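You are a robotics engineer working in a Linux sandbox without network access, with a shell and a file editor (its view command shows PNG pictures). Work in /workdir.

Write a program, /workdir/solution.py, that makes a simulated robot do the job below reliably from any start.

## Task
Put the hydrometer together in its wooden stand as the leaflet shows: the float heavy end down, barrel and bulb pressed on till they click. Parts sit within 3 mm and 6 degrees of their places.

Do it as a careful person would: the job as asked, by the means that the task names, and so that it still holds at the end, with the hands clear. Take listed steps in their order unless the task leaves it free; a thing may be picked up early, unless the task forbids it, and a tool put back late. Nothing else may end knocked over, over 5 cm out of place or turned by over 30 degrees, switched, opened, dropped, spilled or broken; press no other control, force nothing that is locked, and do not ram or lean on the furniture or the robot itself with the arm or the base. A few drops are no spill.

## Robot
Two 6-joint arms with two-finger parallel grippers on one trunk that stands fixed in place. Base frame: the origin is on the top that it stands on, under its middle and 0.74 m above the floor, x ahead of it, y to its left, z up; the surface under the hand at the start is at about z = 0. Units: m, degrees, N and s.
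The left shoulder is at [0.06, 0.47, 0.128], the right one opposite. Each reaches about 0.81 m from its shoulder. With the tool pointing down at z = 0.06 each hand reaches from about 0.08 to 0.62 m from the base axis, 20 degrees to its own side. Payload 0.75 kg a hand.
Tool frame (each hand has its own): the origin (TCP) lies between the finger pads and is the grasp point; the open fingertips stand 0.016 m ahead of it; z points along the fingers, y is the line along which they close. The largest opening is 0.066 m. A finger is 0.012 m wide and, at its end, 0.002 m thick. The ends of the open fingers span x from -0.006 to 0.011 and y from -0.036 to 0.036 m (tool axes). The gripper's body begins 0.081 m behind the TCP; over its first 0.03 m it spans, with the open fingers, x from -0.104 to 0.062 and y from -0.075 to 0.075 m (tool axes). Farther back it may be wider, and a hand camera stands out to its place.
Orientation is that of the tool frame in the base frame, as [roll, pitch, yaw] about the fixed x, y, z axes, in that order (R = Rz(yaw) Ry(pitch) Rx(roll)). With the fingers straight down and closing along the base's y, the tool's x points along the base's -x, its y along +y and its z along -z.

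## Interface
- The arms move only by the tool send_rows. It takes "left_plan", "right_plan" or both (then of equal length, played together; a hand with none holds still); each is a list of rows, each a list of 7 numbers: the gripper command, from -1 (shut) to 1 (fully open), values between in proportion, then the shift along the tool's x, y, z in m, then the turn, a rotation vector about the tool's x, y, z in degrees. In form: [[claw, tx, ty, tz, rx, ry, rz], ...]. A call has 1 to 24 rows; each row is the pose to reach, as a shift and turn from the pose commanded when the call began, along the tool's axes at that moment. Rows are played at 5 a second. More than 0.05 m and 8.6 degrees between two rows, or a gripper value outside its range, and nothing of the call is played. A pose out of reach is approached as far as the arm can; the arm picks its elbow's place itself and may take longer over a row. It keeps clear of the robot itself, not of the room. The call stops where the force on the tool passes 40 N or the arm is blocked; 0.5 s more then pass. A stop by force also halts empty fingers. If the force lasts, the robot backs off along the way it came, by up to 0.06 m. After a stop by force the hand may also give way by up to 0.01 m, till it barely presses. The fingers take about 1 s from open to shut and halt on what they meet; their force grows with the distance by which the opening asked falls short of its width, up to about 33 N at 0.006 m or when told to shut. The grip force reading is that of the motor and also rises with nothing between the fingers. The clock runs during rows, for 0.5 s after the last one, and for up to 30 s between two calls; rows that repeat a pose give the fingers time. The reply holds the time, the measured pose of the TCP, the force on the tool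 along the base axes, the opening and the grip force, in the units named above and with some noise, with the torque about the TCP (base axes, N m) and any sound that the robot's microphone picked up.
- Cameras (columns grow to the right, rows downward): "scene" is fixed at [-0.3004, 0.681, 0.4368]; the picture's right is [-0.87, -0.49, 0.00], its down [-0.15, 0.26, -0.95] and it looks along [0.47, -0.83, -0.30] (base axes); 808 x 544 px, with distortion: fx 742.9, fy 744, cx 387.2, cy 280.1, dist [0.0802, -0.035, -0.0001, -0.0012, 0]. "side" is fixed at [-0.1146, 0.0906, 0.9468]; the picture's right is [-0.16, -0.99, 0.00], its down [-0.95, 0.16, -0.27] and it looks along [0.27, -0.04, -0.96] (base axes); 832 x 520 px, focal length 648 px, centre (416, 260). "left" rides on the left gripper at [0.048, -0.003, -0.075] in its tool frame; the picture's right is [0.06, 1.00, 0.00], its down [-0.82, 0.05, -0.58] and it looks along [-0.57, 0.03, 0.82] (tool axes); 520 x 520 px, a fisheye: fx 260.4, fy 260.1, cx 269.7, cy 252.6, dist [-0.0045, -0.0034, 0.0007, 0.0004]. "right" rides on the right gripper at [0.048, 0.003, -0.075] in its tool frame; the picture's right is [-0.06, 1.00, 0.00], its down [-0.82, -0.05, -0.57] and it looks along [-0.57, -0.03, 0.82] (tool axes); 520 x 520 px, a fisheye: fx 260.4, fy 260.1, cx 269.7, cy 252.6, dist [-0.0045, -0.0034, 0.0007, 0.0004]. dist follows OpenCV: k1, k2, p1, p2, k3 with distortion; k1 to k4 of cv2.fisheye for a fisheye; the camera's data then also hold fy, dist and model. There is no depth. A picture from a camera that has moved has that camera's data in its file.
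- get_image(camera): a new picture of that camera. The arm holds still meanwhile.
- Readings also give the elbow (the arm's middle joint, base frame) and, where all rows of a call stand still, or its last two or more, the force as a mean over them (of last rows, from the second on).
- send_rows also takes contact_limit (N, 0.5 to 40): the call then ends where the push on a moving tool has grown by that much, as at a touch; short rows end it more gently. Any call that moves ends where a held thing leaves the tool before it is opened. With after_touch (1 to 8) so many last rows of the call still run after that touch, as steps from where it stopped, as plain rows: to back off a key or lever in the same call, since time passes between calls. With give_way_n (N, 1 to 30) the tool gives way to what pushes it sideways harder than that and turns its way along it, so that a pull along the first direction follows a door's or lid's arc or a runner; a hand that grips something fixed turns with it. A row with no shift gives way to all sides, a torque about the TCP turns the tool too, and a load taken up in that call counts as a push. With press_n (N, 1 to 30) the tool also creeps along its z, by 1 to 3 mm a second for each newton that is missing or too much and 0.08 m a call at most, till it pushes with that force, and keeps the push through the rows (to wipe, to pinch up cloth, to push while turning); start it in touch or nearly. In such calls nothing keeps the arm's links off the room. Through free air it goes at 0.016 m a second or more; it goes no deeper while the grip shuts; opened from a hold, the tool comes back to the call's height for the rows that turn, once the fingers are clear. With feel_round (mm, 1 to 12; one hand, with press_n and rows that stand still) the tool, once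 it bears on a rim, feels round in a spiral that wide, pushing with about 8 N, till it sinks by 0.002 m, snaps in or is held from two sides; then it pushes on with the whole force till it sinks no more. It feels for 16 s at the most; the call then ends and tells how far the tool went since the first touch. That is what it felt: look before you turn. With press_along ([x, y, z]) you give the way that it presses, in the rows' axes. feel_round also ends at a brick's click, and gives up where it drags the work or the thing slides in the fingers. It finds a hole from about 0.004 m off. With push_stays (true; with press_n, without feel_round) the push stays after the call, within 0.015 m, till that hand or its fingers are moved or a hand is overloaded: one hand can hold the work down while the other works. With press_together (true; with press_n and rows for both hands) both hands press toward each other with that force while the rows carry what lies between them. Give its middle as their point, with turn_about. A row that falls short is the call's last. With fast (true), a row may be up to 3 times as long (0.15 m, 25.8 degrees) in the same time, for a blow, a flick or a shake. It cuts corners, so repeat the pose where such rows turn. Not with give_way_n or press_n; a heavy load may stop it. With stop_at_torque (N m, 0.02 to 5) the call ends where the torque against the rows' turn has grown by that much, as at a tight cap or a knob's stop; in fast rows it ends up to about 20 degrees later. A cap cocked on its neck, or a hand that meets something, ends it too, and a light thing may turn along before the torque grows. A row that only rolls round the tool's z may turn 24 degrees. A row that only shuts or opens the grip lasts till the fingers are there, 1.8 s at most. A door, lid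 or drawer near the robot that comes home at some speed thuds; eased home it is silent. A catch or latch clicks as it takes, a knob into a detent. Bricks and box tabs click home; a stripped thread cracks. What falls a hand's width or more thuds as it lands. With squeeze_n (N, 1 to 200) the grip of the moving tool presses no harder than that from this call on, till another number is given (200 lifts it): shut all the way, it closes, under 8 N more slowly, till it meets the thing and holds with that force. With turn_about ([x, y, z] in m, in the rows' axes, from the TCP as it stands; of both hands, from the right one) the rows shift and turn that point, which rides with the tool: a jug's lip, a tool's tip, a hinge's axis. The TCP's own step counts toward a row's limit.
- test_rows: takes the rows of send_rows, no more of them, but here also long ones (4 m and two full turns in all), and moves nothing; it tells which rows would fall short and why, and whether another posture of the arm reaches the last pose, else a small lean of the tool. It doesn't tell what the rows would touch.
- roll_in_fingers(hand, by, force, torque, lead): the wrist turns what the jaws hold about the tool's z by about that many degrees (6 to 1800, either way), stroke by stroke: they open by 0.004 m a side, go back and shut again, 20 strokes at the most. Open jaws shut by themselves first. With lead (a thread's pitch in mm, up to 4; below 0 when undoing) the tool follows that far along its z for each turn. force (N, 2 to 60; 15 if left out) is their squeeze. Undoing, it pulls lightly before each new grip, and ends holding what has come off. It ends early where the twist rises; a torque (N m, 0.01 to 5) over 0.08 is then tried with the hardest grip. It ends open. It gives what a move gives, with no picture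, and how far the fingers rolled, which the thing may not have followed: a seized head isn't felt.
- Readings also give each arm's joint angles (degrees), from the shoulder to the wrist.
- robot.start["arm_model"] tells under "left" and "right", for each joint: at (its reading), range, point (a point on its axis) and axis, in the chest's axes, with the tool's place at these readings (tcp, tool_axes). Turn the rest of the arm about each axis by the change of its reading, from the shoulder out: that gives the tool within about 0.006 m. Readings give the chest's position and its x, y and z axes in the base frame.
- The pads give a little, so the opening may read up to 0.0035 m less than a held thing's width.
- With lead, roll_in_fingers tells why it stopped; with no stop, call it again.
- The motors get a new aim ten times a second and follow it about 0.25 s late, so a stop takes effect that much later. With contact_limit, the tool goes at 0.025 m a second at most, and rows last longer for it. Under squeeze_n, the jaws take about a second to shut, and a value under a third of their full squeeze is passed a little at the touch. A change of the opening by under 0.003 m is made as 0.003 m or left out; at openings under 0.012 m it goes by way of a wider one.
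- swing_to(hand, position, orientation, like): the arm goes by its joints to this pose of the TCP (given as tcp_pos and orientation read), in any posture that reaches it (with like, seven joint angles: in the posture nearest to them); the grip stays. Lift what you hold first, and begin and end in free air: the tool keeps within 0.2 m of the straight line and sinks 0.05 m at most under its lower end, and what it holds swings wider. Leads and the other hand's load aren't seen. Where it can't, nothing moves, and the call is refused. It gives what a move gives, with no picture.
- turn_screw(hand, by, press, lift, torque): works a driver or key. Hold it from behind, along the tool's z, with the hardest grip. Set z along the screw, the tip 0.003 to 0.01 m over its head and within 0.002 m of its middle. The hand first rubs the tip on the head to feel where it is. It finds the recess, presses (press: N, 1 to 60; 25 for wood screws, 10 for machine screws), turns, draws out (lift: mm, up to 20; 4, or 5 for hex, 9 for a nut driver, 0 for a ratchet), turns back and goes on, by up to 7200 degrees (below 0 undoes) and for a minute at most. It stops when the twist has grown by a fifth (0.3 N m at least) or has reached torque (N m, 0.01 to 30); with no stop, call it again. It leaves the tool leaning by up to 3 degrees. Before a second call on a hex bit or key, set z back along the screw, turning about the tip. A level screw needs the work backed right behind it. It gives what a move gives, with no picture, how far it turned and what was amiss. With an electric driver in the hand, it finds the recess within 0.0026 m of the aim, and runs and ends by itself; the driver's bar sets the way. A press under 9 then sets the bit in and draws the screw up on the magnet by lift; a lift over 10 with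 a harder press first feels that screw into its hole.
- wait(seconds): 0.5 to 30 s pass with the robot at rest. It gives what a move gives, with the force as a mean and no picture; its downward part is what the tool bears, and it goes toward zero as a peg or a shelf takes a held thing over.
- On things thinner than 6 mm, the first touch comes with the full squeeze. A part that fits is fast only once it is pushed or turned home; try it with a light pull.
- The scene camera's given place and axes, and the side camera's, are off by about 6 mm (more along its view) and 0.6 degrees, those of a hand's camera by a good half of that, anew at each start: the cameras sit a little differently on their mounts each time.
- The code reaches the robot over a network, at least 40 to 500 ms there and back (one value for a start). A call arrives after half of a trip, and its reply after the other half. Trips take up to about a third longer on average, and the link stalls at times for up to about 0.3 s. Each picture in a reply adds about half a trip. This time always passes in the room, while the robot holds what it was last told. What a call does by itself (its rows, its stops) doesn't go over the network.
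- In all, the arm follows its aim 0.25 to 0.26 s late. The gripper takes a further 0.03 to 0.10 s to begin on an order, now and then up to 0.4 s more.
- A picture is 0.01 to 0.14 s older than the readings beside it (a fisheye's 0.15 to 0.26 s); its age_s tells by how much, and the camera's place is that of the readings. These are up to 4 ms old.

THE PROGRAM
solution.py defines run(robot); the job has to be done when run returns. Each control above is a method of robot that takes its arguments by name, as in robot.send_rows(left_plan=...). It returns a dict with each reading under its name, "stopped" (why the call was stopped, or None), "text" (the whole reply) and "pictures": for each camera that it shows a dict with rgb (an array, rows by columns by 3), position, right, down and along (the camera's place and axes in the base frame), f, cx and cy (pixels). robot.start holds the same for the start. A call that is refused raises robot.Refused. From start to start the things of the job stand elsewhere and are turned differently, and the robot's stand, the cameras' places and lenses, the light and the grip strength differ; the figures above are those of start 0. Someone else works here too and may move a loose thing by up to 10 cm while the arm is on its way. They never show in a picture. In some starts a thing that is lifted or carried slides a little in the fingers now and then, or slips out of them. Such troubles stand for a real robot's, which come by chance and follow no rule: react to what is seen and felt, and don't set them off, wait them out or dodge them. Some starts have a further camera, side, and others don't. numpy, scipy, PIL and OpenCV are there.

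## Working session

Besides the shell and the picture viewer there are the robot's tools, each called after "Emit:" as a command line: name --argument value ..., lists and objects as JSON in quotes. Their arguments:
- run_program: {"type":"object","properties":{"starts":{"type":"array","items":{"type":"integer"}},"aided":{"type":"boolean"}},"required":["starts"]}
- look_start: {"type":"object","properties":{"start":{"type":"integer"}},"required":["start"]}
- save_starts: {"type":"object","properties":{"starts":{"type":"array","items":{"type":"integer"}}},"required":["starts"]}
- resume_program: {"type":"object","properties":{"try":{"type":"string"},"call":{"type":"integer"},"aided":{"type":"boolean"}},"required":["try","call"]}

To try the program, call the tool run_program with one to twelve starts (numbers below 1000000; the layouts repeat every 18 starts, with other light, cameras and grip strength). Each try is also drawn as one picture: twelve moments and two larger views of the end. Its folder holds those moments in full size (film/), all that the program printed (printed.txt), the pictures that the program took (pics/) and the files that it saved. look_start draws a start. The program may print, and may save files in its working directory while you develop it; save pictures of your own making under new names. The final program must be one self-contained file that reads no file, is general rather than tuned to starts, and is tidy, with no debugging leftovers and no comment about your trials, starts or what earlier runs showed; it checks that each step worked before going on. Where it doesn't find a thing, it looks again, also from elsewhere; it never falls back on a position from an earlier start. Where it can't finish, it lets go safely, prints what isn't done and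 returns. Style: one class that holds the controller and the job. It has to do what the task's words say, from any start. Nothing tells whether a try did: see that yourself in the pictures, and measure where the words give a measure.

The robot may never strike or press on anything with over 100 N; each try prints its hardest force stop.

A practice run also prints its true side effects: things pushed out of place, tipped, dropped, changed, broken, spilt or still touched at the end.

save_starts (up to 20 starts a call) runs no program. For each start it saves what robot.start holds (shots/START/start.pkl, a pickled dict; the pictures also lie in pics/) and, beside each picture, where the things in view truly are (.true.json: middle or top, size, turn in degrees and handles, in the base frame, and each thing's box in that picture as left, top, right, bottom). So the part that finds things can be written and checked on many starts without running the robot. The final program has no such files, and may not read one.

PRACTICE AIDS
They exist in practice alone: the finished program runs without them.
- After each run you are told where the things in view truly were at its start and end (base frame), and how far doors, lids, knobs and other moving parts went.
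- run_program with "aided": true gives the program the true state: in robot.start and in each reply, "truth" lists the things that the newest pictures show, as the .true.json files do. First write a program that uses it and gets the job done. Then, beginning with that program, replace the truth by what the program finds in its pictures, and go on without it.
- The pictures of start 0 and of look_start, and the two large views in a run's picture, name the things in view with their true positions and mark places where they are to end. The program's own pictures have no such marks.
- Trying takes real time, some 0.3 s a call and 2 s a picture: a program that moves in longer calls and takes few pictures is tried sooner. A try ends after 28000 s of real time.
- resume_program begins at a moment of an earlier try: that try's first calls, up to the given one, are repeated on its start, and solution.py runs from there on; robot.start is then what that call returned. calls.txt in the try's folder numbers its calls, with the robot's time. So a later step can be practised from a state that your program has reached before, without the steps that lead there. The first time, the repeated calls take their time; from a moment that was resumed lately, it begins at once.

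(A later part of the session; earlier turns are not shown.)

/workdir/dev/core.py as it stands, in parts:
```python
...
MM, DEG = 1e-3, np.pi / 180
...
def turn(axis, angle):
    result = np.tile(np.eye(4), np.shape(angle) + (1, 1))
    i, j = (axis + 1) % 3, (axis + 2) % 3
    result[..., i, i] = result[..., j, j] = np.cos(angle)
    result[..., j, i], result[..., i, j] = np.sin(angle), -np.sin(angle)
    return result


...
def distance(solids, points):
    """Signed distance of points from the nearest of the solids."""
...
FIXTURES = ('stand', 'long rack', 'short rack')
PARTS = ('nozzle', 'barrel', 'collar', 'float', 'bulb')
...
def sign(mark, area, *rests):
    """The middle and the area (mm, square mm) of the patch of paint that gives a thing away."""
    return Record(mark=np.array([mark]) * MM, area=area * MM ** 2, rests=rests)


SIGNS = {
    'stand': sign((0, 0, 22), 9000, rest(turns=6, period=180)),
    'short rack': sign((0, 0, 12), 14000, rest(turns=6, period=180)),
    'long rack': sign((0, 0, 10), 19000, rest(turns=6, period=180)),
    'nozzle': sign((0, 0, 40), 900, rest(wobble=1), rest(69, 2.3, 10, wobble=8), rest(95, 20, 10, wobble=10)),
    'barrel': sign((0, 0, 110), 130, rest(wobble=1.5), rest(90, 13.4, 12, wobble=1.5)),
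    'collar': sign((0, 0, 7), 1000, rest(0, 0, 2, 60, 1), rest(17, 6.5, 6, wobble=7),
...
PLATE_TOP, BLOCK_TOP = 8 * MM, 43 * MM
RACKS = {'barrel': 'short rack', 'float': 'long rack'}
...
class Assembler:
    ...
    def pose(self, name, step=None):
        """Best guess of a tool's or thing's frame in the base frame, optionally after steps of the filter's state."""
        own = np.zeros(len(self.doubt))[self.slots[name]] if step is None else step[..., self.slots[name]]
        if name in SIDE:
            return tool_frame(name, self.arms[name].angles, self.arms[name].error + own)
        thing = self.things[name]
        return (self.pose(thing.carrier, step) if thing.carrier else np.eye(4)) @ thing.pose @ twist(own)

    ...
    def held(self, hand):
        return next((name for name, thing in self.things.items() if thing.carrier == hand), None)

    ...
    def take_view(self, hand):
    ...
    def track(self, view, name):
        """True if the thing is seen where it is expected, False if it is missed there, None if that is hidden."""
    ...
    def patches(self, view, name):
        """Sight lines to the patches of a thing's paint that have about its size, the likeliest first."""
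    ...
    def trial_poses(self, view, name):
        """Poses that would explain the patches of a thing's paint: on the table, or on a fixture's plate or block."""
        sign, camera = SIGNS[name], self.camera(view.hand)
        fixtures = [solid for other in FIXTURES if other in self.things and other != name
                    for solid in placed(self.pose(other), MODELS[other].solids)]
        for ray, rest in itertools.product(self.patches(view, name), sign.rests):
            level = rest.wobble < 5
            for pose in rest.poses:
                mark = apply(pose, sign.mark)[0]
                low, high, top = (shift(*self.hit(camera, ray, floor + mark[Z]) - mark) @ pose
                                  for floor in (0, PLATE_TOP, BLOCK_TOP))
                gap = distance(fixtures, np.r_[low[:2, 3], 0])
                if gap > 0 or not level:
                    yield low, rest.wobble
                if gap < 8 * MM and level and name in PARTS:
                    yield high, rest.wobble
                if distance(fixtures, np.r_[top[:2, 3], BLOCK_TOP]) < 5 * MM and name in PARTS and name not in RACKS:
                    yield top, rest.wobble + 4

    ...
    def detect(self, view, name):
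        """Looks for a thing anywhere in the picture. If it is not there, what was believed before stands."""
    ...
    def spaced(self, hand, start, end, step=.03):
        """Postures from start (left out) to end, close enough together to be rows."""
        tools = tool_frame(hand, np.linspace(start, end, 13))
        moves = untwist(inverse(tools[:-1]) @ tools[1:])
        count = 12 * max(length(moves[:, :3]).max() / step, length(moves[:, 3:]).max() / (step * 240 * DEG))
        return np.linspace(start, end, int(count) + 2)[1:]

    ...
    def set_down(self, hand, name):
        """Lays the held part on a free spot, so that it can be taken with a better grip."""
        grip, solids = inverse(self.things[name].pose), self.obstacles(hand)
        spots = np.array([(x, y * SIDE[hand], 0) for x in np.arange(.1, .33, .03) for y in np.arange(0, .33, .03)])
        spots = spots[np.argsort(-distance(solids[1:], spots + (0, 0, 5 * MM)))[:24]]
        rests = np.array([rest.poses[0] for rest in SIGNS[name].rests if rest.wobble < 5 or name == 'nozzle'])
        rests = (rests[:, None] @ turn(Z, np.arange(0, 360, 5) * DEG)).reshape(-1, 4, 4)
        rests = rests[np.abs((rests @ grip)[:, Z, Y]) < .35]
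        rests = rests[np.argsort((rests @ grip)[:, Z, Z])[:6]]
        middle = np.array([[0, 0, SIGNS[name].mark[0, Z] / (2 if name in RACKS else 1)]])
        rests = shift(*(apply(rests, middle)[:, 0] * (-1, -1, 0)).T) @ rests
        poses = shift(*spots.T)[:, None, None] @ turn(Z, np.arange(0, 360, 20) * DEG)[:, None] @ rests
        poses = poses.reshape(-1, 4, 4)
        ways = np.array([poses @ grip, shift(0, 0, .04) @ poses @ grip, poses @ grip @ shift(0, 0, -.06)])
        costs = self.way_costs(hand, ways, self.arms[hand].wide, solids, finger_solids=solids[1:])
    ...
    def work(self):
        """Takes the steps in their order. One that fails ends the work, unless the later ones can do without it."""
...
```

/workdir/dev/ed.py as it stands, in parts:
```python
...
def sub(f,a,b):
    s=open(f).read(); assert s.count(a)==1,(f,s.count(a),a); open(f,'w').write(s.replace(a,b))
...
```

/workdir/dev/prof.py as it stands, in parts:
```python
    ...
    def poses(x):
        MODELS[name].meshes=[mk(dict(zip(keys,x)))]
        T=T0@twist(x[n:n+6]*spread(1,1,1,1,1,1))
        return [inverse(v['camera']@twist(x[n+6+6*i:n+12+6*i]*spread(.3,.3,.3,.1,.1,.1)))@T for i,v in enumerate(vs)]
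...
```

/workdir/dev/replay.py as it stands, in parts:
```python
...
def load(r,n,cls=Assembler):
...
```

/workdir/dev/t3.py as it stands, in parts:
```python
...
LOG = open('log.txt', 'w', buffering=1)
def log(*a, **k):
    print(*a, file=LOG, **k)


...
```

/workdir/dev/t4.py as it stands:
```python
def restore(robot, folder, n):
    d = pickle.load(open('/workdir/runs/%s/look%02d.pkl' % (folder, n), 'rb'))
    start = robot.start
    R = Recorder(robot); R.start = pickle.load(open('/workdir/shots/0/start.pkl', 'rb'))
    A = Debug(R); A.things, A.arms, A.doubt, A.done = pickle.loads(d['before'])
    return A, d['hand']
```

```bash
cd /workdir; cut -c1-200 runs/049_start200/log.txt | head -150
```

```text
> survey  c0 t0
  L1 c8 l sta+ lr+ sr+ noz+0.96/0 col+0.92/0 bul-0.98/1
  L2 c10 l sta+ lr+ sr+ noz+0.97/1 col+0.86/1 bul+0.99/1
  L3 c12 l sta+ lr+ noz+0.90/0 col+0.94/0 bul+0.97/1
  L4 c15 r sta+ lr+ sr+ noz+0.92/0 col+0.83/0 bul+0.96/1
  L5 c17 r sta+ lr+ sr+ noz+0.97/1 col+0.87/0 bul+0.99/0
  L6 c19 r sta+ lr+ sr+ noz+0.94/0 col+0.91/0 bul+0.98/0
  > find barrel c19 t44
    L7 c22 r sta+ sr+ bar+0.91/3
  > find float c22 t52
    L8 c27 l sta+ lr+ sr+ col+0.87/0 flo+0.87/0
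> pick nozzle c27 t68
  grip nozzle (True,) right c0.5 site 43/0 lean 25 az 153 open 52 at [207.8  24.6   0.4]
  L9 c32 r sta+ lr+ noz+0.93/0 col+0.94/0 flo+0.96/1 bul+0.97/1
  L10 c34 r sta+ lr+ noz+0.85/0 col+0.96/0 flo+0.98/0 bul+0.97/0
  L11 c39 r sta+ lr+ noz+0.82/0 col+0.92/0 flo+0.92/0 bul+0.92/0
  L12 c44 r sta+ noz+0.96/1 bul+0.97/0 err [-8.   5.7  2.1] tilt 1.6/1.0
> insert right nozzle c44 t102
DROP nozzle at [199.   11.2  66. ]
  TROUBLE dropped for a test c46
> recover  c46 t107
> pick nozzle c49 t117
  > find nozzle c49 t117
    L13 c52 r sta+ lr+ noz-0.47/1 col+0.94/1 bul+0.98/0
    L14 c56 l sta+ lr+ sr+ noz+0.87/0 bar+0.77/1 col+0.84/0 bul+0.92/0
  grip nozzle (False,) right c0.4 site 56/0 lean 70 az 99 open 44 at [238.1 -90.2   2.2]
  L15 c60 r sta+ lr+ noz-0.62/8 flo+0.88/0 bul+0.95/1
  > find nozzle c60 t151
    L16 c63 r sta+ sr+ noz+0.89/3 bar+0.80/0 bul+0.97/1
  grip nozzle (False,) right c0.1 site 56/0 lean 30 az 160 open 44 at [201.3 -41.3   2. ]
  L17 c67 r sta+ sr+ noz+0.51/1 bul+0.95/0
  L18 c69 r sta+ noz-0.45/0
  TROUBLE the nozzle has moved c69
> recover  c69 t178
> pick nozzle c71 t182
  > find nozzle c71 t182
    L19 c75 r sta+ lr+ sr+ noz-0.60/1 col+0.91/0 bul+0.98/0
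    L20 c79 l sta+ sr+ noz+0.87/1 bar+0.75/0 col+0.88/0
  grip nozzle (False,) left c1.0 site 56/0 lean 60 az -96 open 44 at [229.  -93.4   2.1]
  L21 c83 l sta+ noz-0.54/1 bul+0.96/2
  > find nozzle c83 t219
    L22 c87 r sta+ lr+ sr+ noz+0.82/5 bar+0.81/0 bul+0.97/0
  grip nozzle (False,) right c0.7 site 56/0 lean 40 az 172 open 44 at [202.6 -41.3   2. ]
  L23 c91 r sta+ noz-0.77/1
  > find nozzle c91 t250
    L24 c95 r sta+ lr+ sr+ noz-0.63/1 col+0.92/0 bul+0.98/0
    L25 c100 l sta+ sr+ noz+0.87/1 bar+0.79/0 col+0.90/0
  grip nozzle (False,) right c1.1 site 56/0 lean 50 az -94 open 44 at [229.4 -94.3   2.2]
  L26 c104 r sta+ noz-0.38/1 bul+0.97/0
  > find nozzle c104 t295
    L27 c107 r sta+ lr+ sr+ noz+0.85/4 bar+0.79/0 bul+0.97/0
  grip nozzle (False,) right c0.6 site 56/0 lean 20 az 162 open 44 at [202.5 -41.1   2.1]
  L28 c111 r sta+ sr+ noz+0.64/1 col+0.94/0 bul+0.92/0
  L29 c113 r sta+ sr+ noz-0.50/1
  TROUBLE the nozzle has moved c113
> recover  c113 t321
> pick nozzle c115 t326
  > find nozzle c115 t326
    L30 c119 r sta+ lr+ sr+ noz-0.61/1 col+0.93/0 bul+0.98/0
    L31 c123 l sta+ sr+ noz+0.85/1 bar+0.74/0 col+0.88/0
  grip nozzle (False,) right c1.5 site 56/0 lean 50 az -108 open 44 at [229.  -93.3   2.2]
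  L32 c127 r sta+ noz-0.43/2 bul+0.98/0
  > find nozzle c127 t365
    L33 c130 r sta+ lr+ sr+ noz-0.49/2 bar+0.79/0 bul+0.97/0
    L34 c134 l sta+ sr+ noz-0.55/1 col+0.88/0
    L35 c137 r sta+ lr+ sr+ noz+0.87/3 col+0.86/0 flo+0.92/0 bul+0.97/0
  grip nozzle (False,) right c1.5 site 56/0 lean 30 az 98 open 44 at [226.7 -12.3   2.3]
  L36 c140 r sta+ lr+ noz-0.51/1 flo+0.66/0 bul+0.96/0
  > find nozzle c140 t413
    L37 c143 r sta+ lr+ sr+ noz+0.84/3 col+0.89/0 bul+0.97/0
  grip nozzle (False,) right c1.1 site 56/0 lean 60 az 26 open 44 at [203.2 -67.6   2.2]
  L38 c146 r sta+ noz-0.48/1
  > find nozzle c146 t434
    L39 c149 r sta+ lr+ sr+ noz-0.61/1 bul+0.98/0
    L40 c153 l sta+ sr+ noz+0.87/1 bar+0.80/0 col+0.88/0
  grip nozzle (False,) right c1.4 site 56/0 lean 70 az -97 open 44 at [227.7 -94.7   2.3]
  L41 c157 r sta+ noz-0.44/1 bul+0.97/0
  > find nozzle c157 t475
    L42 c160 r sta+ lr+ sr+ noz+0.83/3 bar+0.80/0 bul+0.98/0
  grip nozzle (False,) right c1.3 site 56/0 lean 0 az 156 open 44 at [202.7 -39.8   2.1]
  L43 c163 r sta+ sr+ noz-0.47/1 bar+0.92/0 col+0.84/0 bul+0.97/0
  > find nozzle c163 t494
> recover  c163 t494
> pick nozzle c165 t500
  > find nozzle c165 t500
    L44 c168 r sr+ noz+0.89/0 bar+0.77/1
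  grip nozzle (False,) right c2.1 site 56/0 lean 60 az 74 open 44 at [243.2 -14.7   2.3]
  L45 c173 r sta+ noz+0.67/2 bul+0.97/1
  grip nozzle (False,) right c1.0 site 56/0 lean 30 az 88 open 44 at [237.1 -15.3   0.3]
  L46 c177 r sta+ lr+ noz+0.55/0 col+0.94/1
  L47 c179 r sta+ noz-0.42/0 col+0.97/1
  TROUBLE the nozzle has moved c179
> recover  c179 t536
> pick nozzle c181 t540
  > find nozzle c181 t540
    L48 c185 l sta+ lr+ sr+ noz+0.90/1 bar+0.81/0 col+0.90/0 bul+0.97/0
  grip nozzle (False,) left c1.8 site 56/0 lean 40 az -135 open 44 at [203.6 -73.1   1.9]
  L49 c188 l sr+ noz+0.55/0 bar+0.82/0
  L50 c190 l sr+ noz+0.51/0 bar+0.83/0
  L51 c195 l sr+ noz-0.40/0 bar+0.86/0
  TROUBLE the nozzle has moved c195
> recover  c195 t569
> pick nozzle c197 t574
  > find nozzle c197 t574
    L52 c202 r sta+ lr+ sr+ noz-0.61/1 bul+0.98/0
    L53 c207 l sta+ sr+ noz+0.90/1 bar+0.76/0 col+0.89/0
  grip nozzle (False,) left c2.9 site 56/0 lean 20 az -93 open 44 at [228.3 -92.6   2.1]
  L54 c210 l sta+ noz-0.53/2
  > find nozzle c210 t614
    L55 c215 r sta+ lr+ sr+ noz+0.83/3 bar+0.83/0 bul+0.98/0
  grip nozzle (False,) right c1.7 site 56/0 lean 0 az 158 open 44 at [202.4 -40.9   2.1]
  L56 c218 r sta+ sr+ noz-0.44/0 bar+0.88/0 col+0.85/0 bul+0.94/0
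  > find nozzle c218 t642
    L57 c221 r sta+ lr+ sr+ noz-0.62/1 col+0.94/0 bul+0.98/0
    L58 c226 l sta+ sr+ noz+0.87/1 bar+0.82/0 col+0.89/0
  grip nozzle (False,) left c3.4 site 56/0 lean 40 az -97 open 44 at [227.9 -93.7   2.2]
  L59 c229 l sta+ noz-0.65/0
  > find nozzle c229 t675
    L60 c233 r sta+ lr+ sr+ noz+0.83/3 bar+0.84/0 bul+0.98/0
  grip nozzle (False,) right c2.3 site 56/0 lean 50 az -154 open 44 at [203.  -39.4   2. ]
  L61 c237 r sr+ noz-0.45/1
  > find nozzle c237 t706
    L62 c241 r sta+ lr+ sr+ noz-0.60/1 col+0.94/0 bul+0.98/0
    L63 c246 l sta+ sr+ noz+0.90/1 bar+0.75/0 col+0.89/0
  grip nozzle (False,) right c2.3 site 56/0 lean 90 az 97 open 44 at [227.5 -91.1   2. ]
  L64 c250 r sta+ noz-0.71/1 bul+0.96/1
  > find nozzle c250 t750
    L65 c253 r sta+ lr+ sr+ noz+0.76/1 bar+0.80/0 bul+0.98/0
  grip nozzle (False,) right c2.1 site 56/0 lean 20 az 152 open 44 at [199.9 -38.1   2.1]
  L66 c256 r sta+ noz-0.55/0 col+0.91/0 bul+0.98/0
  TROUBLE the nozzle cannot be gripped where it is c256
> recover  c256 t771
> pick nozzle c258 t778
  > find nozzle c258 t778
    L67 c261 r sta+ lr+ sr+ noz-0.60/1 col+0.91/0 bul+0.98/0
    L68 c265 l sta+ sr+ noz+0.89/3 bar+0.81/0 col+0.88/0
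  grip nozzle (False,) right c3.1 site 56/0 lean 80 az 129 open 34 at [228.  -91.9   2.1]
  L69 c269 r sta+ noz-0.76/1 bul+0.97/0
  > find nozzle c269 t815
    L70 c272 r sta+ lr+ sr+ noz+0.85/4 bar+0.84/0 bul+0.98/0
  grip nozzle (False,) right c1.7 site 56/0 lean 20 az 160 open 44 at [201.9 -41.8   2. ]
  L71 c276 r sta+ lr+ sr+ noz+0.65/1 col+0.95/0 bul+0.96/0
  L72 c278 r sta+ sr+ noz+0.57/0 col+0.95/0
  L73 c282 r sta+ noz-0.39/1 col+0.95/0
  TROUBLE the nozzle has moved c282
> recover  c282 t848
> pick nozzle c284 t852
  > find nozzle c284 t852
    L74 c288 r sta+ lr+ sr+ noz-0.60/1 col+0.95/0 bul+0.98/0
    L75 c292 l sta+ sr+ noz+0.87/1 bar+0.75/0 col+0.88/0
```

```bash
cd /workdir/dev; python sheet.py 49:200 14 16 17 18 44 45; cat sheet.py; ls ../runs/049_start200 | grep -v look; cat ../runs/049_start200/*.txt | grep -i -n "nozzle" | tail -5
```

```text
"""sheet.py RUN n1 n2 ... [crop]: contact sheet of look pictures"""
import sys,cv2,glob,numpy as np; from plot import grid
d=glob.glob('/workdir/runs/%03d_*'%int(sys.argv[1].split(':')[0])+(sys.argv[1].split(':')[1] if ':' in sys.argv[1] else ''))[0]; ims=[]
full='full' in sys.argv
for n in [a for a in sys.argv[2:] if a.isdigit()]:
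    im=cv2.imread('%s/look%02d.jpg'%(d,int(n))); im=cv2.resize(im,(660,660),interpolation=cv2.INTER_AREA) if full else im[150:810,210:870].copy()
    cv2.putText(im,n,(5,25),0,.8,(0,255,255),2); ims.append(im)
cv2.imwrite('/workdir/v/a.png',grid(ims,min(3,len(ims)) if len(ims)!=4 else 2))
calls.txt
film
film.png
log.txt
pics
printed.txt
solution.py
623:Trouble: the nozzle cannot be gripped where it is
624:Trouble: the nozzle has moved
625:Trouble: the fingers did not close on the nozzle
626:Trouble: the nozzle cannot be gripped where it is
627:Not done: the nozzle is not in its place; the barrel is not in its place; the collar is not in its place; the collar is not turned as the leaflet shows; the float is not in its place; the bulb is not in its place; the hydrometer is not seen to stand upright
```

View /workdir/v/a.png

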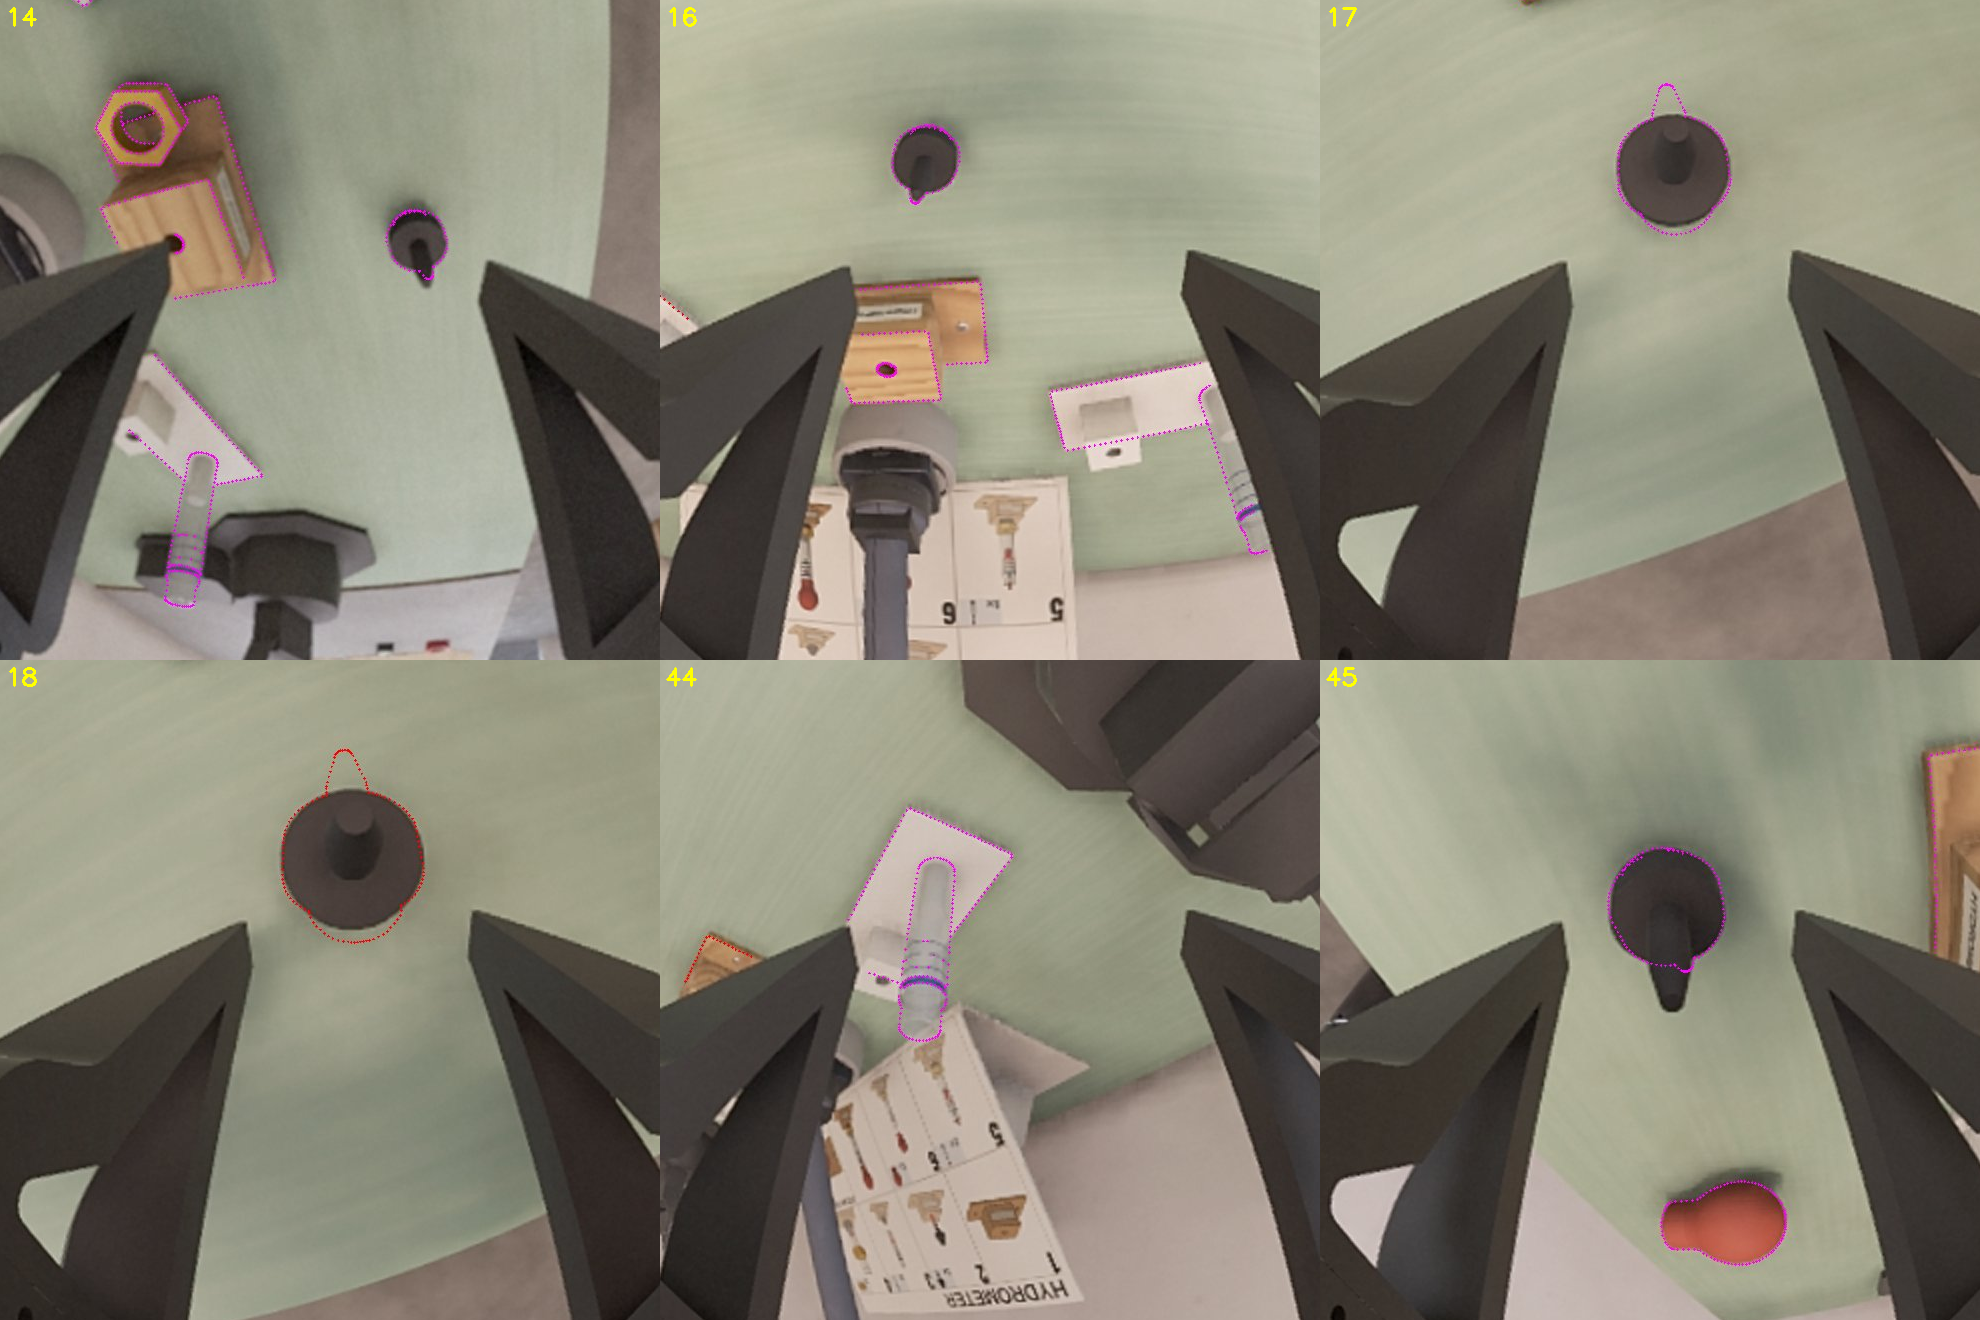

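```bash
cd /workdir; grep -l "slipped out" runs/*/printed.txt | head -20; echo; grep -h "^Trouble" runs/0{29,3*,40,41,42,43,44,45,46}_*/printed.txt | sort | uniq -c | sort -rn; echo; cat runs/049_start210/printed.txt; grep -n "DROP" -A14 runs/049_start210/log.txt | cut -c1-160; cat dev/t4.py dev/t10.py; cat dev/resume.json; cat dev/build.py
```

```text
     21 Trouble: the bulb is not seen in the fingers
     19 Trouble: the nozzle is nowhere to be seen
     11 Trouble: the right arm cannot reach that far
     10 Trouble: the right arm was held up
      9 Trouble: dropped for a test
      8 Trouble: the left arm cannot reach that far
      8 Trouble: the float is nowhere to be seen
      3 Trouble: the hydrometer leans in its stand
      3 Trouble: the collar is not seen in the fingers
      3 Trouble: row 3 steps farther than a row can; nothing moved
      2 Trouble: the collar has moved
      1 Trouble: there is no free way for the left arm
      1 Trouble: the float cannot be gripped where it is

victim barrel {'collar', 'barrel'}
Trouble: dropped for a test
Trouble: the barrel is nowhere to be seen
Not done: the barrel is not in its place; the collar is not in its place; the collar is not turned as the leaflet shows; the float is not in its place; the bulb is not in its place; the hydrometer is not seen to stand upright
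38:DROP barrel at [289.3 191.3  84.4]
39-  TROUBLE dropped for a test c86
40-> recover  c86 t180
41-> pick barrel c89 t187
42-  > find barrel c89 t187
43-    L21 c92 l sta+ sr+ bar-0.61/1 col-0.05/0 bul+0.84/0
44-    L22 c95 l sta- lr+ sr+ noz+0.72/0 bar-0.47/3 col-0.08/0 flo+0.82/0 bul+0.89/0
45-    L23 c99 r sr+ bar-0.36/1
46-    L24 c103 l sta- lr+ sr+ noz-0.00/0 bar-0.49/4 col-0.21/0 flo+0.86/0 bul+0.95/0
47-    L25 c105 l sta- sr+ bar-0.53/1 bul+0.88/0
48-    L26 c107 l sta+ lr+ sr+ noz+0.95/0 bar-0.40/1 col-0.05/0 flo+0.84/0
49-    L27 c110 l sr+ bar-0.42/1
50-    L28 c113 l sta- sr+ bar-0.48/1 bul+0.87/0
51-    L29 c116 l sta+ sr+ bar-0.65/5 bul+0.89/2
52-    L30 c119 l sta- lr+ sr+ noz+0.73/0 bar-0.50/2 flo+0.79/0 bul+0.92/0


def restore(robot, folder, n):
    d = pickle.load(open('/workdir/runs/%s/look%02d.pkl' % (folder, n), 'rb'))
    start = robot.start
    R = Recorder(robot); R.start = pickle.load(open('/workdir/shots/0/start.pkl', 'rb'))
    A = Debug(R); A.things, A.arms, A.doubt, A.done = pickle.loads(d['before'])
    return A, d['hand']




def run(robot):
    import os, json; s = int(os.getcwd().split('start')[-1])
    folder, n = json.load(open('/workdir/dev/resume.json'))[str(s)]
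    A, hand = restore(robot, folder, n); R = A.robot; t = time.process_time()
    mount = A.mount
    A.survey = lambda: True
    A.mount = lambda name: name in A.done or mount(name)
    try:
        A.work()
    except Exception:
        traceback.print_exc(); traceback.print_exc(file=LOG)
    log('END calls', R.calls, 'time', R.time, 'looks', A.count, 'cpu %.0f' % (time.process_time() - t), A.done)
{"167": ["032_start167", 47], "170": ["032_start170", 47], "141": ["029_start141", 43], "169": ["032_start169", 46], "161": ["030_start161", 42]}"""build.py [tail.py ...]: concatenates src parts (+ dev tails) into solution.py and dev/core.py"""
import sys,glob
core=''.join(open(f).read() for f in sorted(glob.glob('/workdir/src/?_*.py')))
open('/workdir/dev/core.py','w').write(core)
open('/workdir/solution.py','w').write(core+''.join(open('/workdir/dev/'+f).read() for f in sys.argv[1:]))
```

View /workdir/runs/049_start210/film.png

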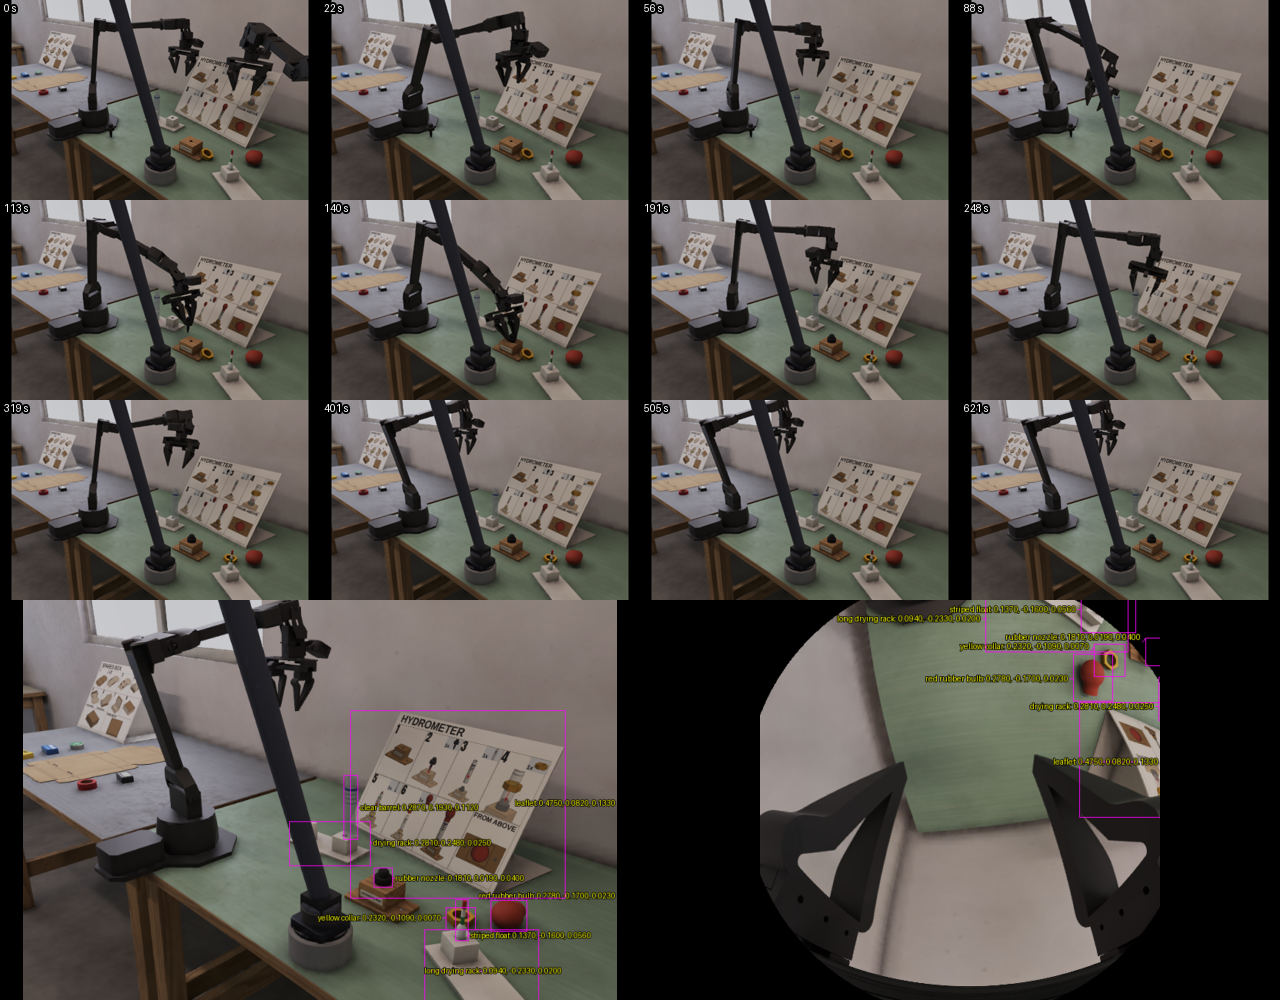

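```bash
cd /workdir/dev; cp -r ../src ../backups/src_before050; cat ed.py; python - <<'EOF'
from ed import *
sub(B, """    'nozzle': sign((0, 0, 40), 900, rest(wobble=1), rest(69, 2.3, 10, wobble=8), rest(95, 20, 10, wobble=10)),
""", """    'nozzle': sign((0, 0, 40), 900, rest(wobble=1), rest(69, 2.3, 10, wobble=8), rest(95, 20, 10, wobble=10),
                   rest(118, 35, 10, wobble=7), rest(180, 59, wobble=1)),
""")
sub(D, """                if distance(fixtures, np.r_[top[:2, 3], BLOCK_TOP]) < 5 * MM and name in PARTS and name not in RACKS:
""", """                if distance(fixtures, np.r_[top[:2, 3], BLOCK_TOP]) < 5 * MM and perched:
""")
sub(D, """        for ray, rest in itertools.product(self.patches(view, name), sign.rests):
""", """        perched = self.setbacks > 0 if name in RACKS else name in PARTS
        for ray, rest in itertools.product(self.patches(view, name), sign.rests):
""")
sub(E, """        rests = np.array([rest.poses[0] for rest in SIGNS[name].rests if rest.wobble < 5 or name == 'nozzle'])
""", """        rests = np.array([rest.poses[0] for rest in SIGNS[name].rests[:3] if rest.wobble < 5 or name == 'nozzle'])
""")
EOF
cat > t10b.py <<'EOF'


def run(robot):
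    import os, json; s = int(os.getcwd().split('start')[-1])
    folder, n = json.load(open('/workdir/dev/resume.json'))[str(s)]
    A, hand = restore(robot, folder, n); R = A.robot; t = time.process_time()
    mount, first = A.mount, []
    A.survey = lambda: True

    def wrapped(name):
        if name in A.done: return True
        if not first:
            first.append(1); return False
        return mount(name)
    A.mount = wrapped
    try:
        A.work()
    except Exception:
        traceback.print_exc(); traceback.print_exc(file=LOG)
    log('END calls', R.calls, 'time', R.time, 'looks', A.count, 'cpu %.0f' % (time.process_time() - t), A.done)
EOF
echo '{"200": ["049_start200", 13], "210": ["049_start210", 21]}' > resume.json; python build.py t3.py t4.py t10b.py; sed -n 50,54p ../runs/049_start200/calls.txt | cut -c1-100
```

```text
A_,B,C,D,E='/workdir/src/a_geometry.py','/workdir/src/b_shapes.py','/workdir/src/c_vision.py','/workdir/src/d_class.py','/workdir/src/e_job.py'
def sub(f,a,b):
    s=open(f).read(); assert s.count(a)==1,(f,s.count(a),a); open(f,'w').write(s.replace(a,b))
def between(f,a,b,new):
    s=open(f).read(); assert s.count(a)==1,(f,s.count(a),a); i=s.index(a); j=s.index(b,i+1) if b else len(s); open(f,'w').write(s[:i]+new+s[j:])
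50 118.6 s send_rows
51 120.3 s send_rows
52 120.6 s get_image
53 128.7 s send_rows
54 129.8 s send_rows
```

Emit:
resume_program --try "049_start200" --call 51 --aided true

```text
start 200: the program ran to its end; ended at 620 s after 309 calls; force stops 0; side effects: none; picture: runs/050_start200/film.png
truly, at the start (base frame, m): rubber nozzle middle [0.217, 0.019, 0.03], turned 17.0 degrees; yellow collar middle [0.115, 0.038, 0.015], turned -49.0 degrees; striped float middle [0.119, 0.158, 0.056], turned 122.0 degrees; clear barrel middle [0.037, -0.259, 0.076], turned 101.0 degrees; red rubber bulb middle [0.273, 0.152, 0.023], turned 13.0 degrees; long drying rack middle [0.075, 0.231, 0.02], turned 122.0 degrees; drying rack middle [0.028, -0.215, 0.025], turned 101.0 degrees
truly, at the end (base frame, m): rubber nozzle middle [0.12, -0.02, 0.04], turned -167.0 degrees; yellow collar middle [0.12, -0.019, 0.064], turned -30.0 degrees; striped float middle [0.121, -0.018, 0.117], turned 117.0 degrees; clear barrel middle [0.12, -0.02, 0.125], turned 21.0 degrees; red rubber bulb middle [0.12, -0.02, 0.213], turned 53.0 degrees; long drying rack middle [0.074, 0.233, 0.02], turned 122.0 degrees
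The hydrometer is assembled.
```

Emit:
resume_program --try "049_start210" --call 91 --aided true

```text
start 210: the program ran to its end; ended at 615 s after 238 calls; force stops 0; side effects: none; picture: runs/051_start210/film.png
truly, at the start (base frame, m): rubber nozzle middle [0.037, 0.312, 0.03], turned 84.0 degrees; yellow collar middle [0.189, -0.043, 0.015], turned 83.0 degrees; striped float middle [0.137, -0.16, 0.056], turned -121.0 degrees; clear barrel middle [0.278, 0.293, 0.076], turned -86.0 degrees; red rubber bulb middle [0.278, -0.17, 0.023], turned 3.0 degrees; leaflet middle [0.475, 0.082, 0.133], turned -100.0 degrees; drying rack middle [0.282, 0.248, 0.025], turned -86.0 degrees; long drying rack middle [0.094, -0.233, 0.02], turned -121.0 degrees
truly, at the end (base frame, m): rubber nozzle middle [0.181, 0.02, 0.04], turned -173.0 degrees; yellow collar middle [0.181, 0.019, 0.064], turned 89.0 degrees; striped float middle [0.181, 0.02, 0.117], turned -142.0 degrees; clear barrel middle [0.181, 0.02, 0.125], turned -25.0 degrees; red rubber bulb middle [0.181, 0.02, 0.213], turned -77.0 degrees; drying rack middle [0.281, 0.248, 0.025], turned -86.0 degrees; long drying rack middle [0.094, -0.234, 0.02], turned -121.0 degrees; leaflet middle [0.475, 0.082, 0.133], turned -100.0 degrees
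Trouble: there is no free way for the left arm
The hydrometer is assembled.
```

```bash
cd /workdir/dev; cat replay.py; grep -n -B12 -A6 "no free way" ../runs/051_start210/log.txt | cut -c1-170; grep -n -B8 -A6 "no free way" ../runs/049_start207/log.txt | cut -c1-170
```

```text
"""helpers to replay a saved look"""
import sys,glob,pickle,os
from core import *
import vis
np.set_printoptions(precision=1, suppress=True, linewidth=200)
def folder(r): 
    a=r.split(':'); return glob.glob('/workdir/runs/%03d_start%s'%(int(a[0]),a[1] if len(a)>1 else '*'))[0]
def count(r): return len(glob.glob(folder(r)+'/look*.pkl'))
START=vis.load(0)
def load(r,n,cls=Assembler):
    d=pickle.load(open(folder(r)+'/look%02d.pkl'%n,'rb'))
    A=cls(Record(start=START,get_image=lambda camera:{'pictures':{camera:d['picture']}}))
    A.things,A.arms,A.doubt,A.done=pickle.loads(d['before'])
    for h,a in A.arms.items():
        if not hasattr(a,'mount'): a.mount=camera_frame(dict(right=[.0598 * SIDE[h], .9982, 0], down=[-.8165, .049 * SIDE[h], -.5752], along=[-.5742, .0343 * SIDE[h], .818], position=[.048, -.003 * SIDE[h], -.075]))
        if not hasattr(a,'squeeze'): a.squeeze=33 if A.held(d['hand']) in SNAPPING else 5
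        if A.held(h) and not hasattr(a,'site'): a.site=STEPS[A.held(h)].sites[0]
    return A,d
def overlay(A,v):
    im = cv2.resize((255 * (v.picture['rgb'][:, :, ::-1] / 255.) ** .7).astype(np.uint8), None, fx=2, fy=2, interpolation=cv2.INTER_CUBIC)
    for n in A.things:
        if n == 'leaflet': continue
        e = A.visible_edges(v, n, A.expected(v.hand, n).pose, A.others(v, n))
        for u in e.pixels[e.shown]: cv2.circle(im, tuple(int(a * 16) for a in (u + .5) * 2 - .5), 14, (255, 0, 255) if getattr(v,'seen',{n:1})[n] else (0, 0, 255), -1, shift=4)
    return im
22-    . tool [183.7  18.2 200.7] foot [-3.   2.5  5.9] F [-0.4  1.1  9.6] w 22.0
23-    . tool [183.7  18.3 200.2] foot [-2.8  2.4  5.4] F [ 0.1 -2.9 14.6] w 22.0
24-    . tool [183.3  18.4 199.4] foot [-2.4  2.3  4.5] F [-0.4  0.  15.1] w 21.7
25-  !! call 39 t 251.9 None [('heard', 'snap')]
26-    . tool [183.4  19.4 195.4] foot [-0.3  2.1  0.4] F [ 1.2 -3.9 18.5] w 21.7
27-    . tool [183.3  19.5 195.4] foot [-0.2  2.1  0.5] F [ 2.5 -5.2  4.9] w 21.7
28-  > confirm left barrel c42 t257
29-    L9 c43 l sta+ lr+ noz+0.99/0 bar+0.85/0 col-0.09/0 flo+0.87/0 bul+0.95/0
30-> pick collar c43 t257
31-  grip collar () left c3.4 site 9/0 lean 20 az 151 open 62 at [194.7 -40.7   9.1]
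32-  L10 c48 l sta+ lr+ noz+0.92/1 col-0.03/0 flo+0.88/0
33-  > find collar c48 t267
34:    TROUBLE there is no free way for the left arm c48
35-> recover  c48 t267
36-> pick collar c50 t280
37-  > find collar c50 t280
38-    L11 c54 r lr+ col-0.94/4 bul+0.93/0
39-    L12 c58 r sta+ lr+ sr+ noz+0.98/0 bar+0.92/0 col+0.94/3 flo+0.88/0
40-  grip collar () left c3.1 site 11/0 lean 30 az -123 open 62 at [ 238.  -108.3   -0.3]
154-> pick float c290 t562
155-  grip float (True,) right c4.9 site 88/0 lean 50 az 179 open 26 at [ 262.  -329.8    6.7]
156-  L61 c293 r flo+0.83/1 bul+0.91/1
157-  L62 c295 r flo+0.84/1 bul+0.92/0
158-  L63 c300 r flo+0.87/1 bul+0.87/0
159-  L64 c304 r flo+0.79/0 bul+0.87/15 err [-3.2  0.4  0.7] tilt 90.8/91.0 htilt 0.1/0.0
160-> insert right float c304 t584
161-  > enter right float c304 t584
162:    TROUBLE there is no free way for the right arm c304
163-> recover  c304 t584
164-> insert right float c306 t602
165-  > enter right float c306 t602
166-    L65 c310 r sr+ flo+0.85/0 err [-0.8  0.8  1.4] tilt 2.1/2.0 htilt 0.1/0.0
167-    L66 c312 r sr+ bar+0.93/0 flo+0.77/0 err [-0.   1.2  0.4] tilt 0.2/1.0 htilt 0.3/0.0
168-    L67 c316 r sr+ bar+0.91/0 flo+0.77/0 err [-0.5  1.4  0.6] tilt 0.3/1.0 htilt 0.3/0.0
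```

```bash
cd /workdir/dev; cat > nz1.py <<'EOF'
"""nz1.py part: nozzle detection with / without the extra rests on the survey looks"""
from replay import *
import collections,time
tries=[os.path.basename(f) for f in sorted(glob.glob('/workdir/runs/04[679]_*'))]
tries=tries[int(sys.argv[1])::2]
full=SIGNS['nozzle'].rests
tally=collections.Counter()
for t in tries:
    r='%d:%s'%(int(t[:3]),t.split('start')[1])
    for n in range(1,7):
        row=[]
        for rests in (full[:3],full):
            SIGNS['nozzle'].rests=rests
            A,d=load(r,n); tr=d['truth'].get('rubber nozzle')
            if not tr: break
            A.things.pop('nozzle',None); v=A.take_view(d['hand'])
            for f in FIXTURES:
                if f in A.things: A.track(v,f)
            t0=time.process_time(); ok=A.detect(v,'nozzle'); dt=time.process_time()-t0
            if ok:
                T=A.pose('nozzle'); tilt=np.degrees(np.arccos(np.clip(T[2,2],-1,1))); res='ok' if abs(tilt-tr['tilt'])<15 else 'WRONG%.0f'%tilt
            else: res='none'
            tally[len(rests),res[:5]]+=1; tally[len(rests),'cpu']+=dt; row.append(res)
        if row and (row[0]!=row[1] or 'W' in row[0]): print(r,n,row,flush=True)
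print(sorted(tally.items()))
EOF
(OMP_NUM_THREADS=1 python nz1.py 0 > /tmp/a0.txt 2>&1 &  OMP_NUM_THREADS=1 python nz1.py 1 > /tmp/a1.txt 2>&1; wait); cat /tmp/a0.txt /tmp/a1.txt
```

```text
46:195 1 ['WRONG96', 'WRONG96']
[((3, 'WRONG'), 1), ((3, 'cpu'), 87.00303016099991), ((3, 'none'), 14), ((3, 'ok'), 51), ((5, 'WRONG'), 1), ((5, 'cpu'), 110.63378713100008), ((5, 'none'), 14), ((5, 'ok'), 51)]
46:194 6 ['WRONG65', 'WRONG114']
47:202 1 ['ok', 'WRONG180']
49:208 3 ['WRONG67', 'WRONG67']
49:210 3 ['WRONG65', 'none']
[((3, 'WRONG'), 3), ((3, 'cpu'), 79.90741798299992), ((3, 'none'), 20), ((3, 'ok'), 43), ((5, 'WRONG'), 3), ((5, 'cpu'), 105.78254099499989), ((5, 'none'), 21), ((5, 'ok'), 42)]
```

```bash
cd /workdir/dev; python - <<'EOF'
from ed import *
sub(B, "rest(180, 59, wobble=1))", "rest(180, 59, wobble=4))")
sub(D, "(step * 240 * DEG))", "(step * 190 * DEG))")
EOF
python build.py t3.py; grep -n "collar" ../runs/046_start191/log.txt | head; cat > sd2.py <<'EOF'
from replay import *
import traceback
r='46:191'
for n in range(20,40):
    A,d=load(r,n)
    if A.held(d['hand'])=='collar': break
print(n)
A.things['collar'].pose=turn(X,35*DEG)@A.things['collar'].pose
try: A.set_down(d['hand'],'collar')
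except Exception: traceback.print_exc()
EOF
python sd2.py 2>&1 | tail -5
```

```text
58:> pick collar c110 t187
59:  grip collar () left c2.7 lean 30 az -109 open 62 at [ 266.2 -137.8    0.5]
64:> insert left collar c126 t211
65:  > enter left collar c126 t211
69:    . foot collar [ 1.  -0.6  2. ] F 2.6
70:    . foot collar [-0.6  0.4  1.4] F 2.9
71:    . foot collar [ 0.1  0.7 -1.6] F 2.8
72:    . foot collar [ 0.2  0.5 -3.2] F 2.6
73:    . foot collar [-0.9  0.7 -5.6] F 2.6
74:  > slide_down left collar c143 t232
         ~~~~~~~~~~^^^^^^^^^^^^^^^^^^^^
  File "/workdir/dev/core.py", line 1336, in set_down
    raise Trouble('there is no place to put the %s down' % name)
core.Trouble: there is no place to put the collar down
28
```

```bash
cd /workdir; python dev/build.py t3.py; awk 'length>120' src/*.py
```

```text
(no output)
```

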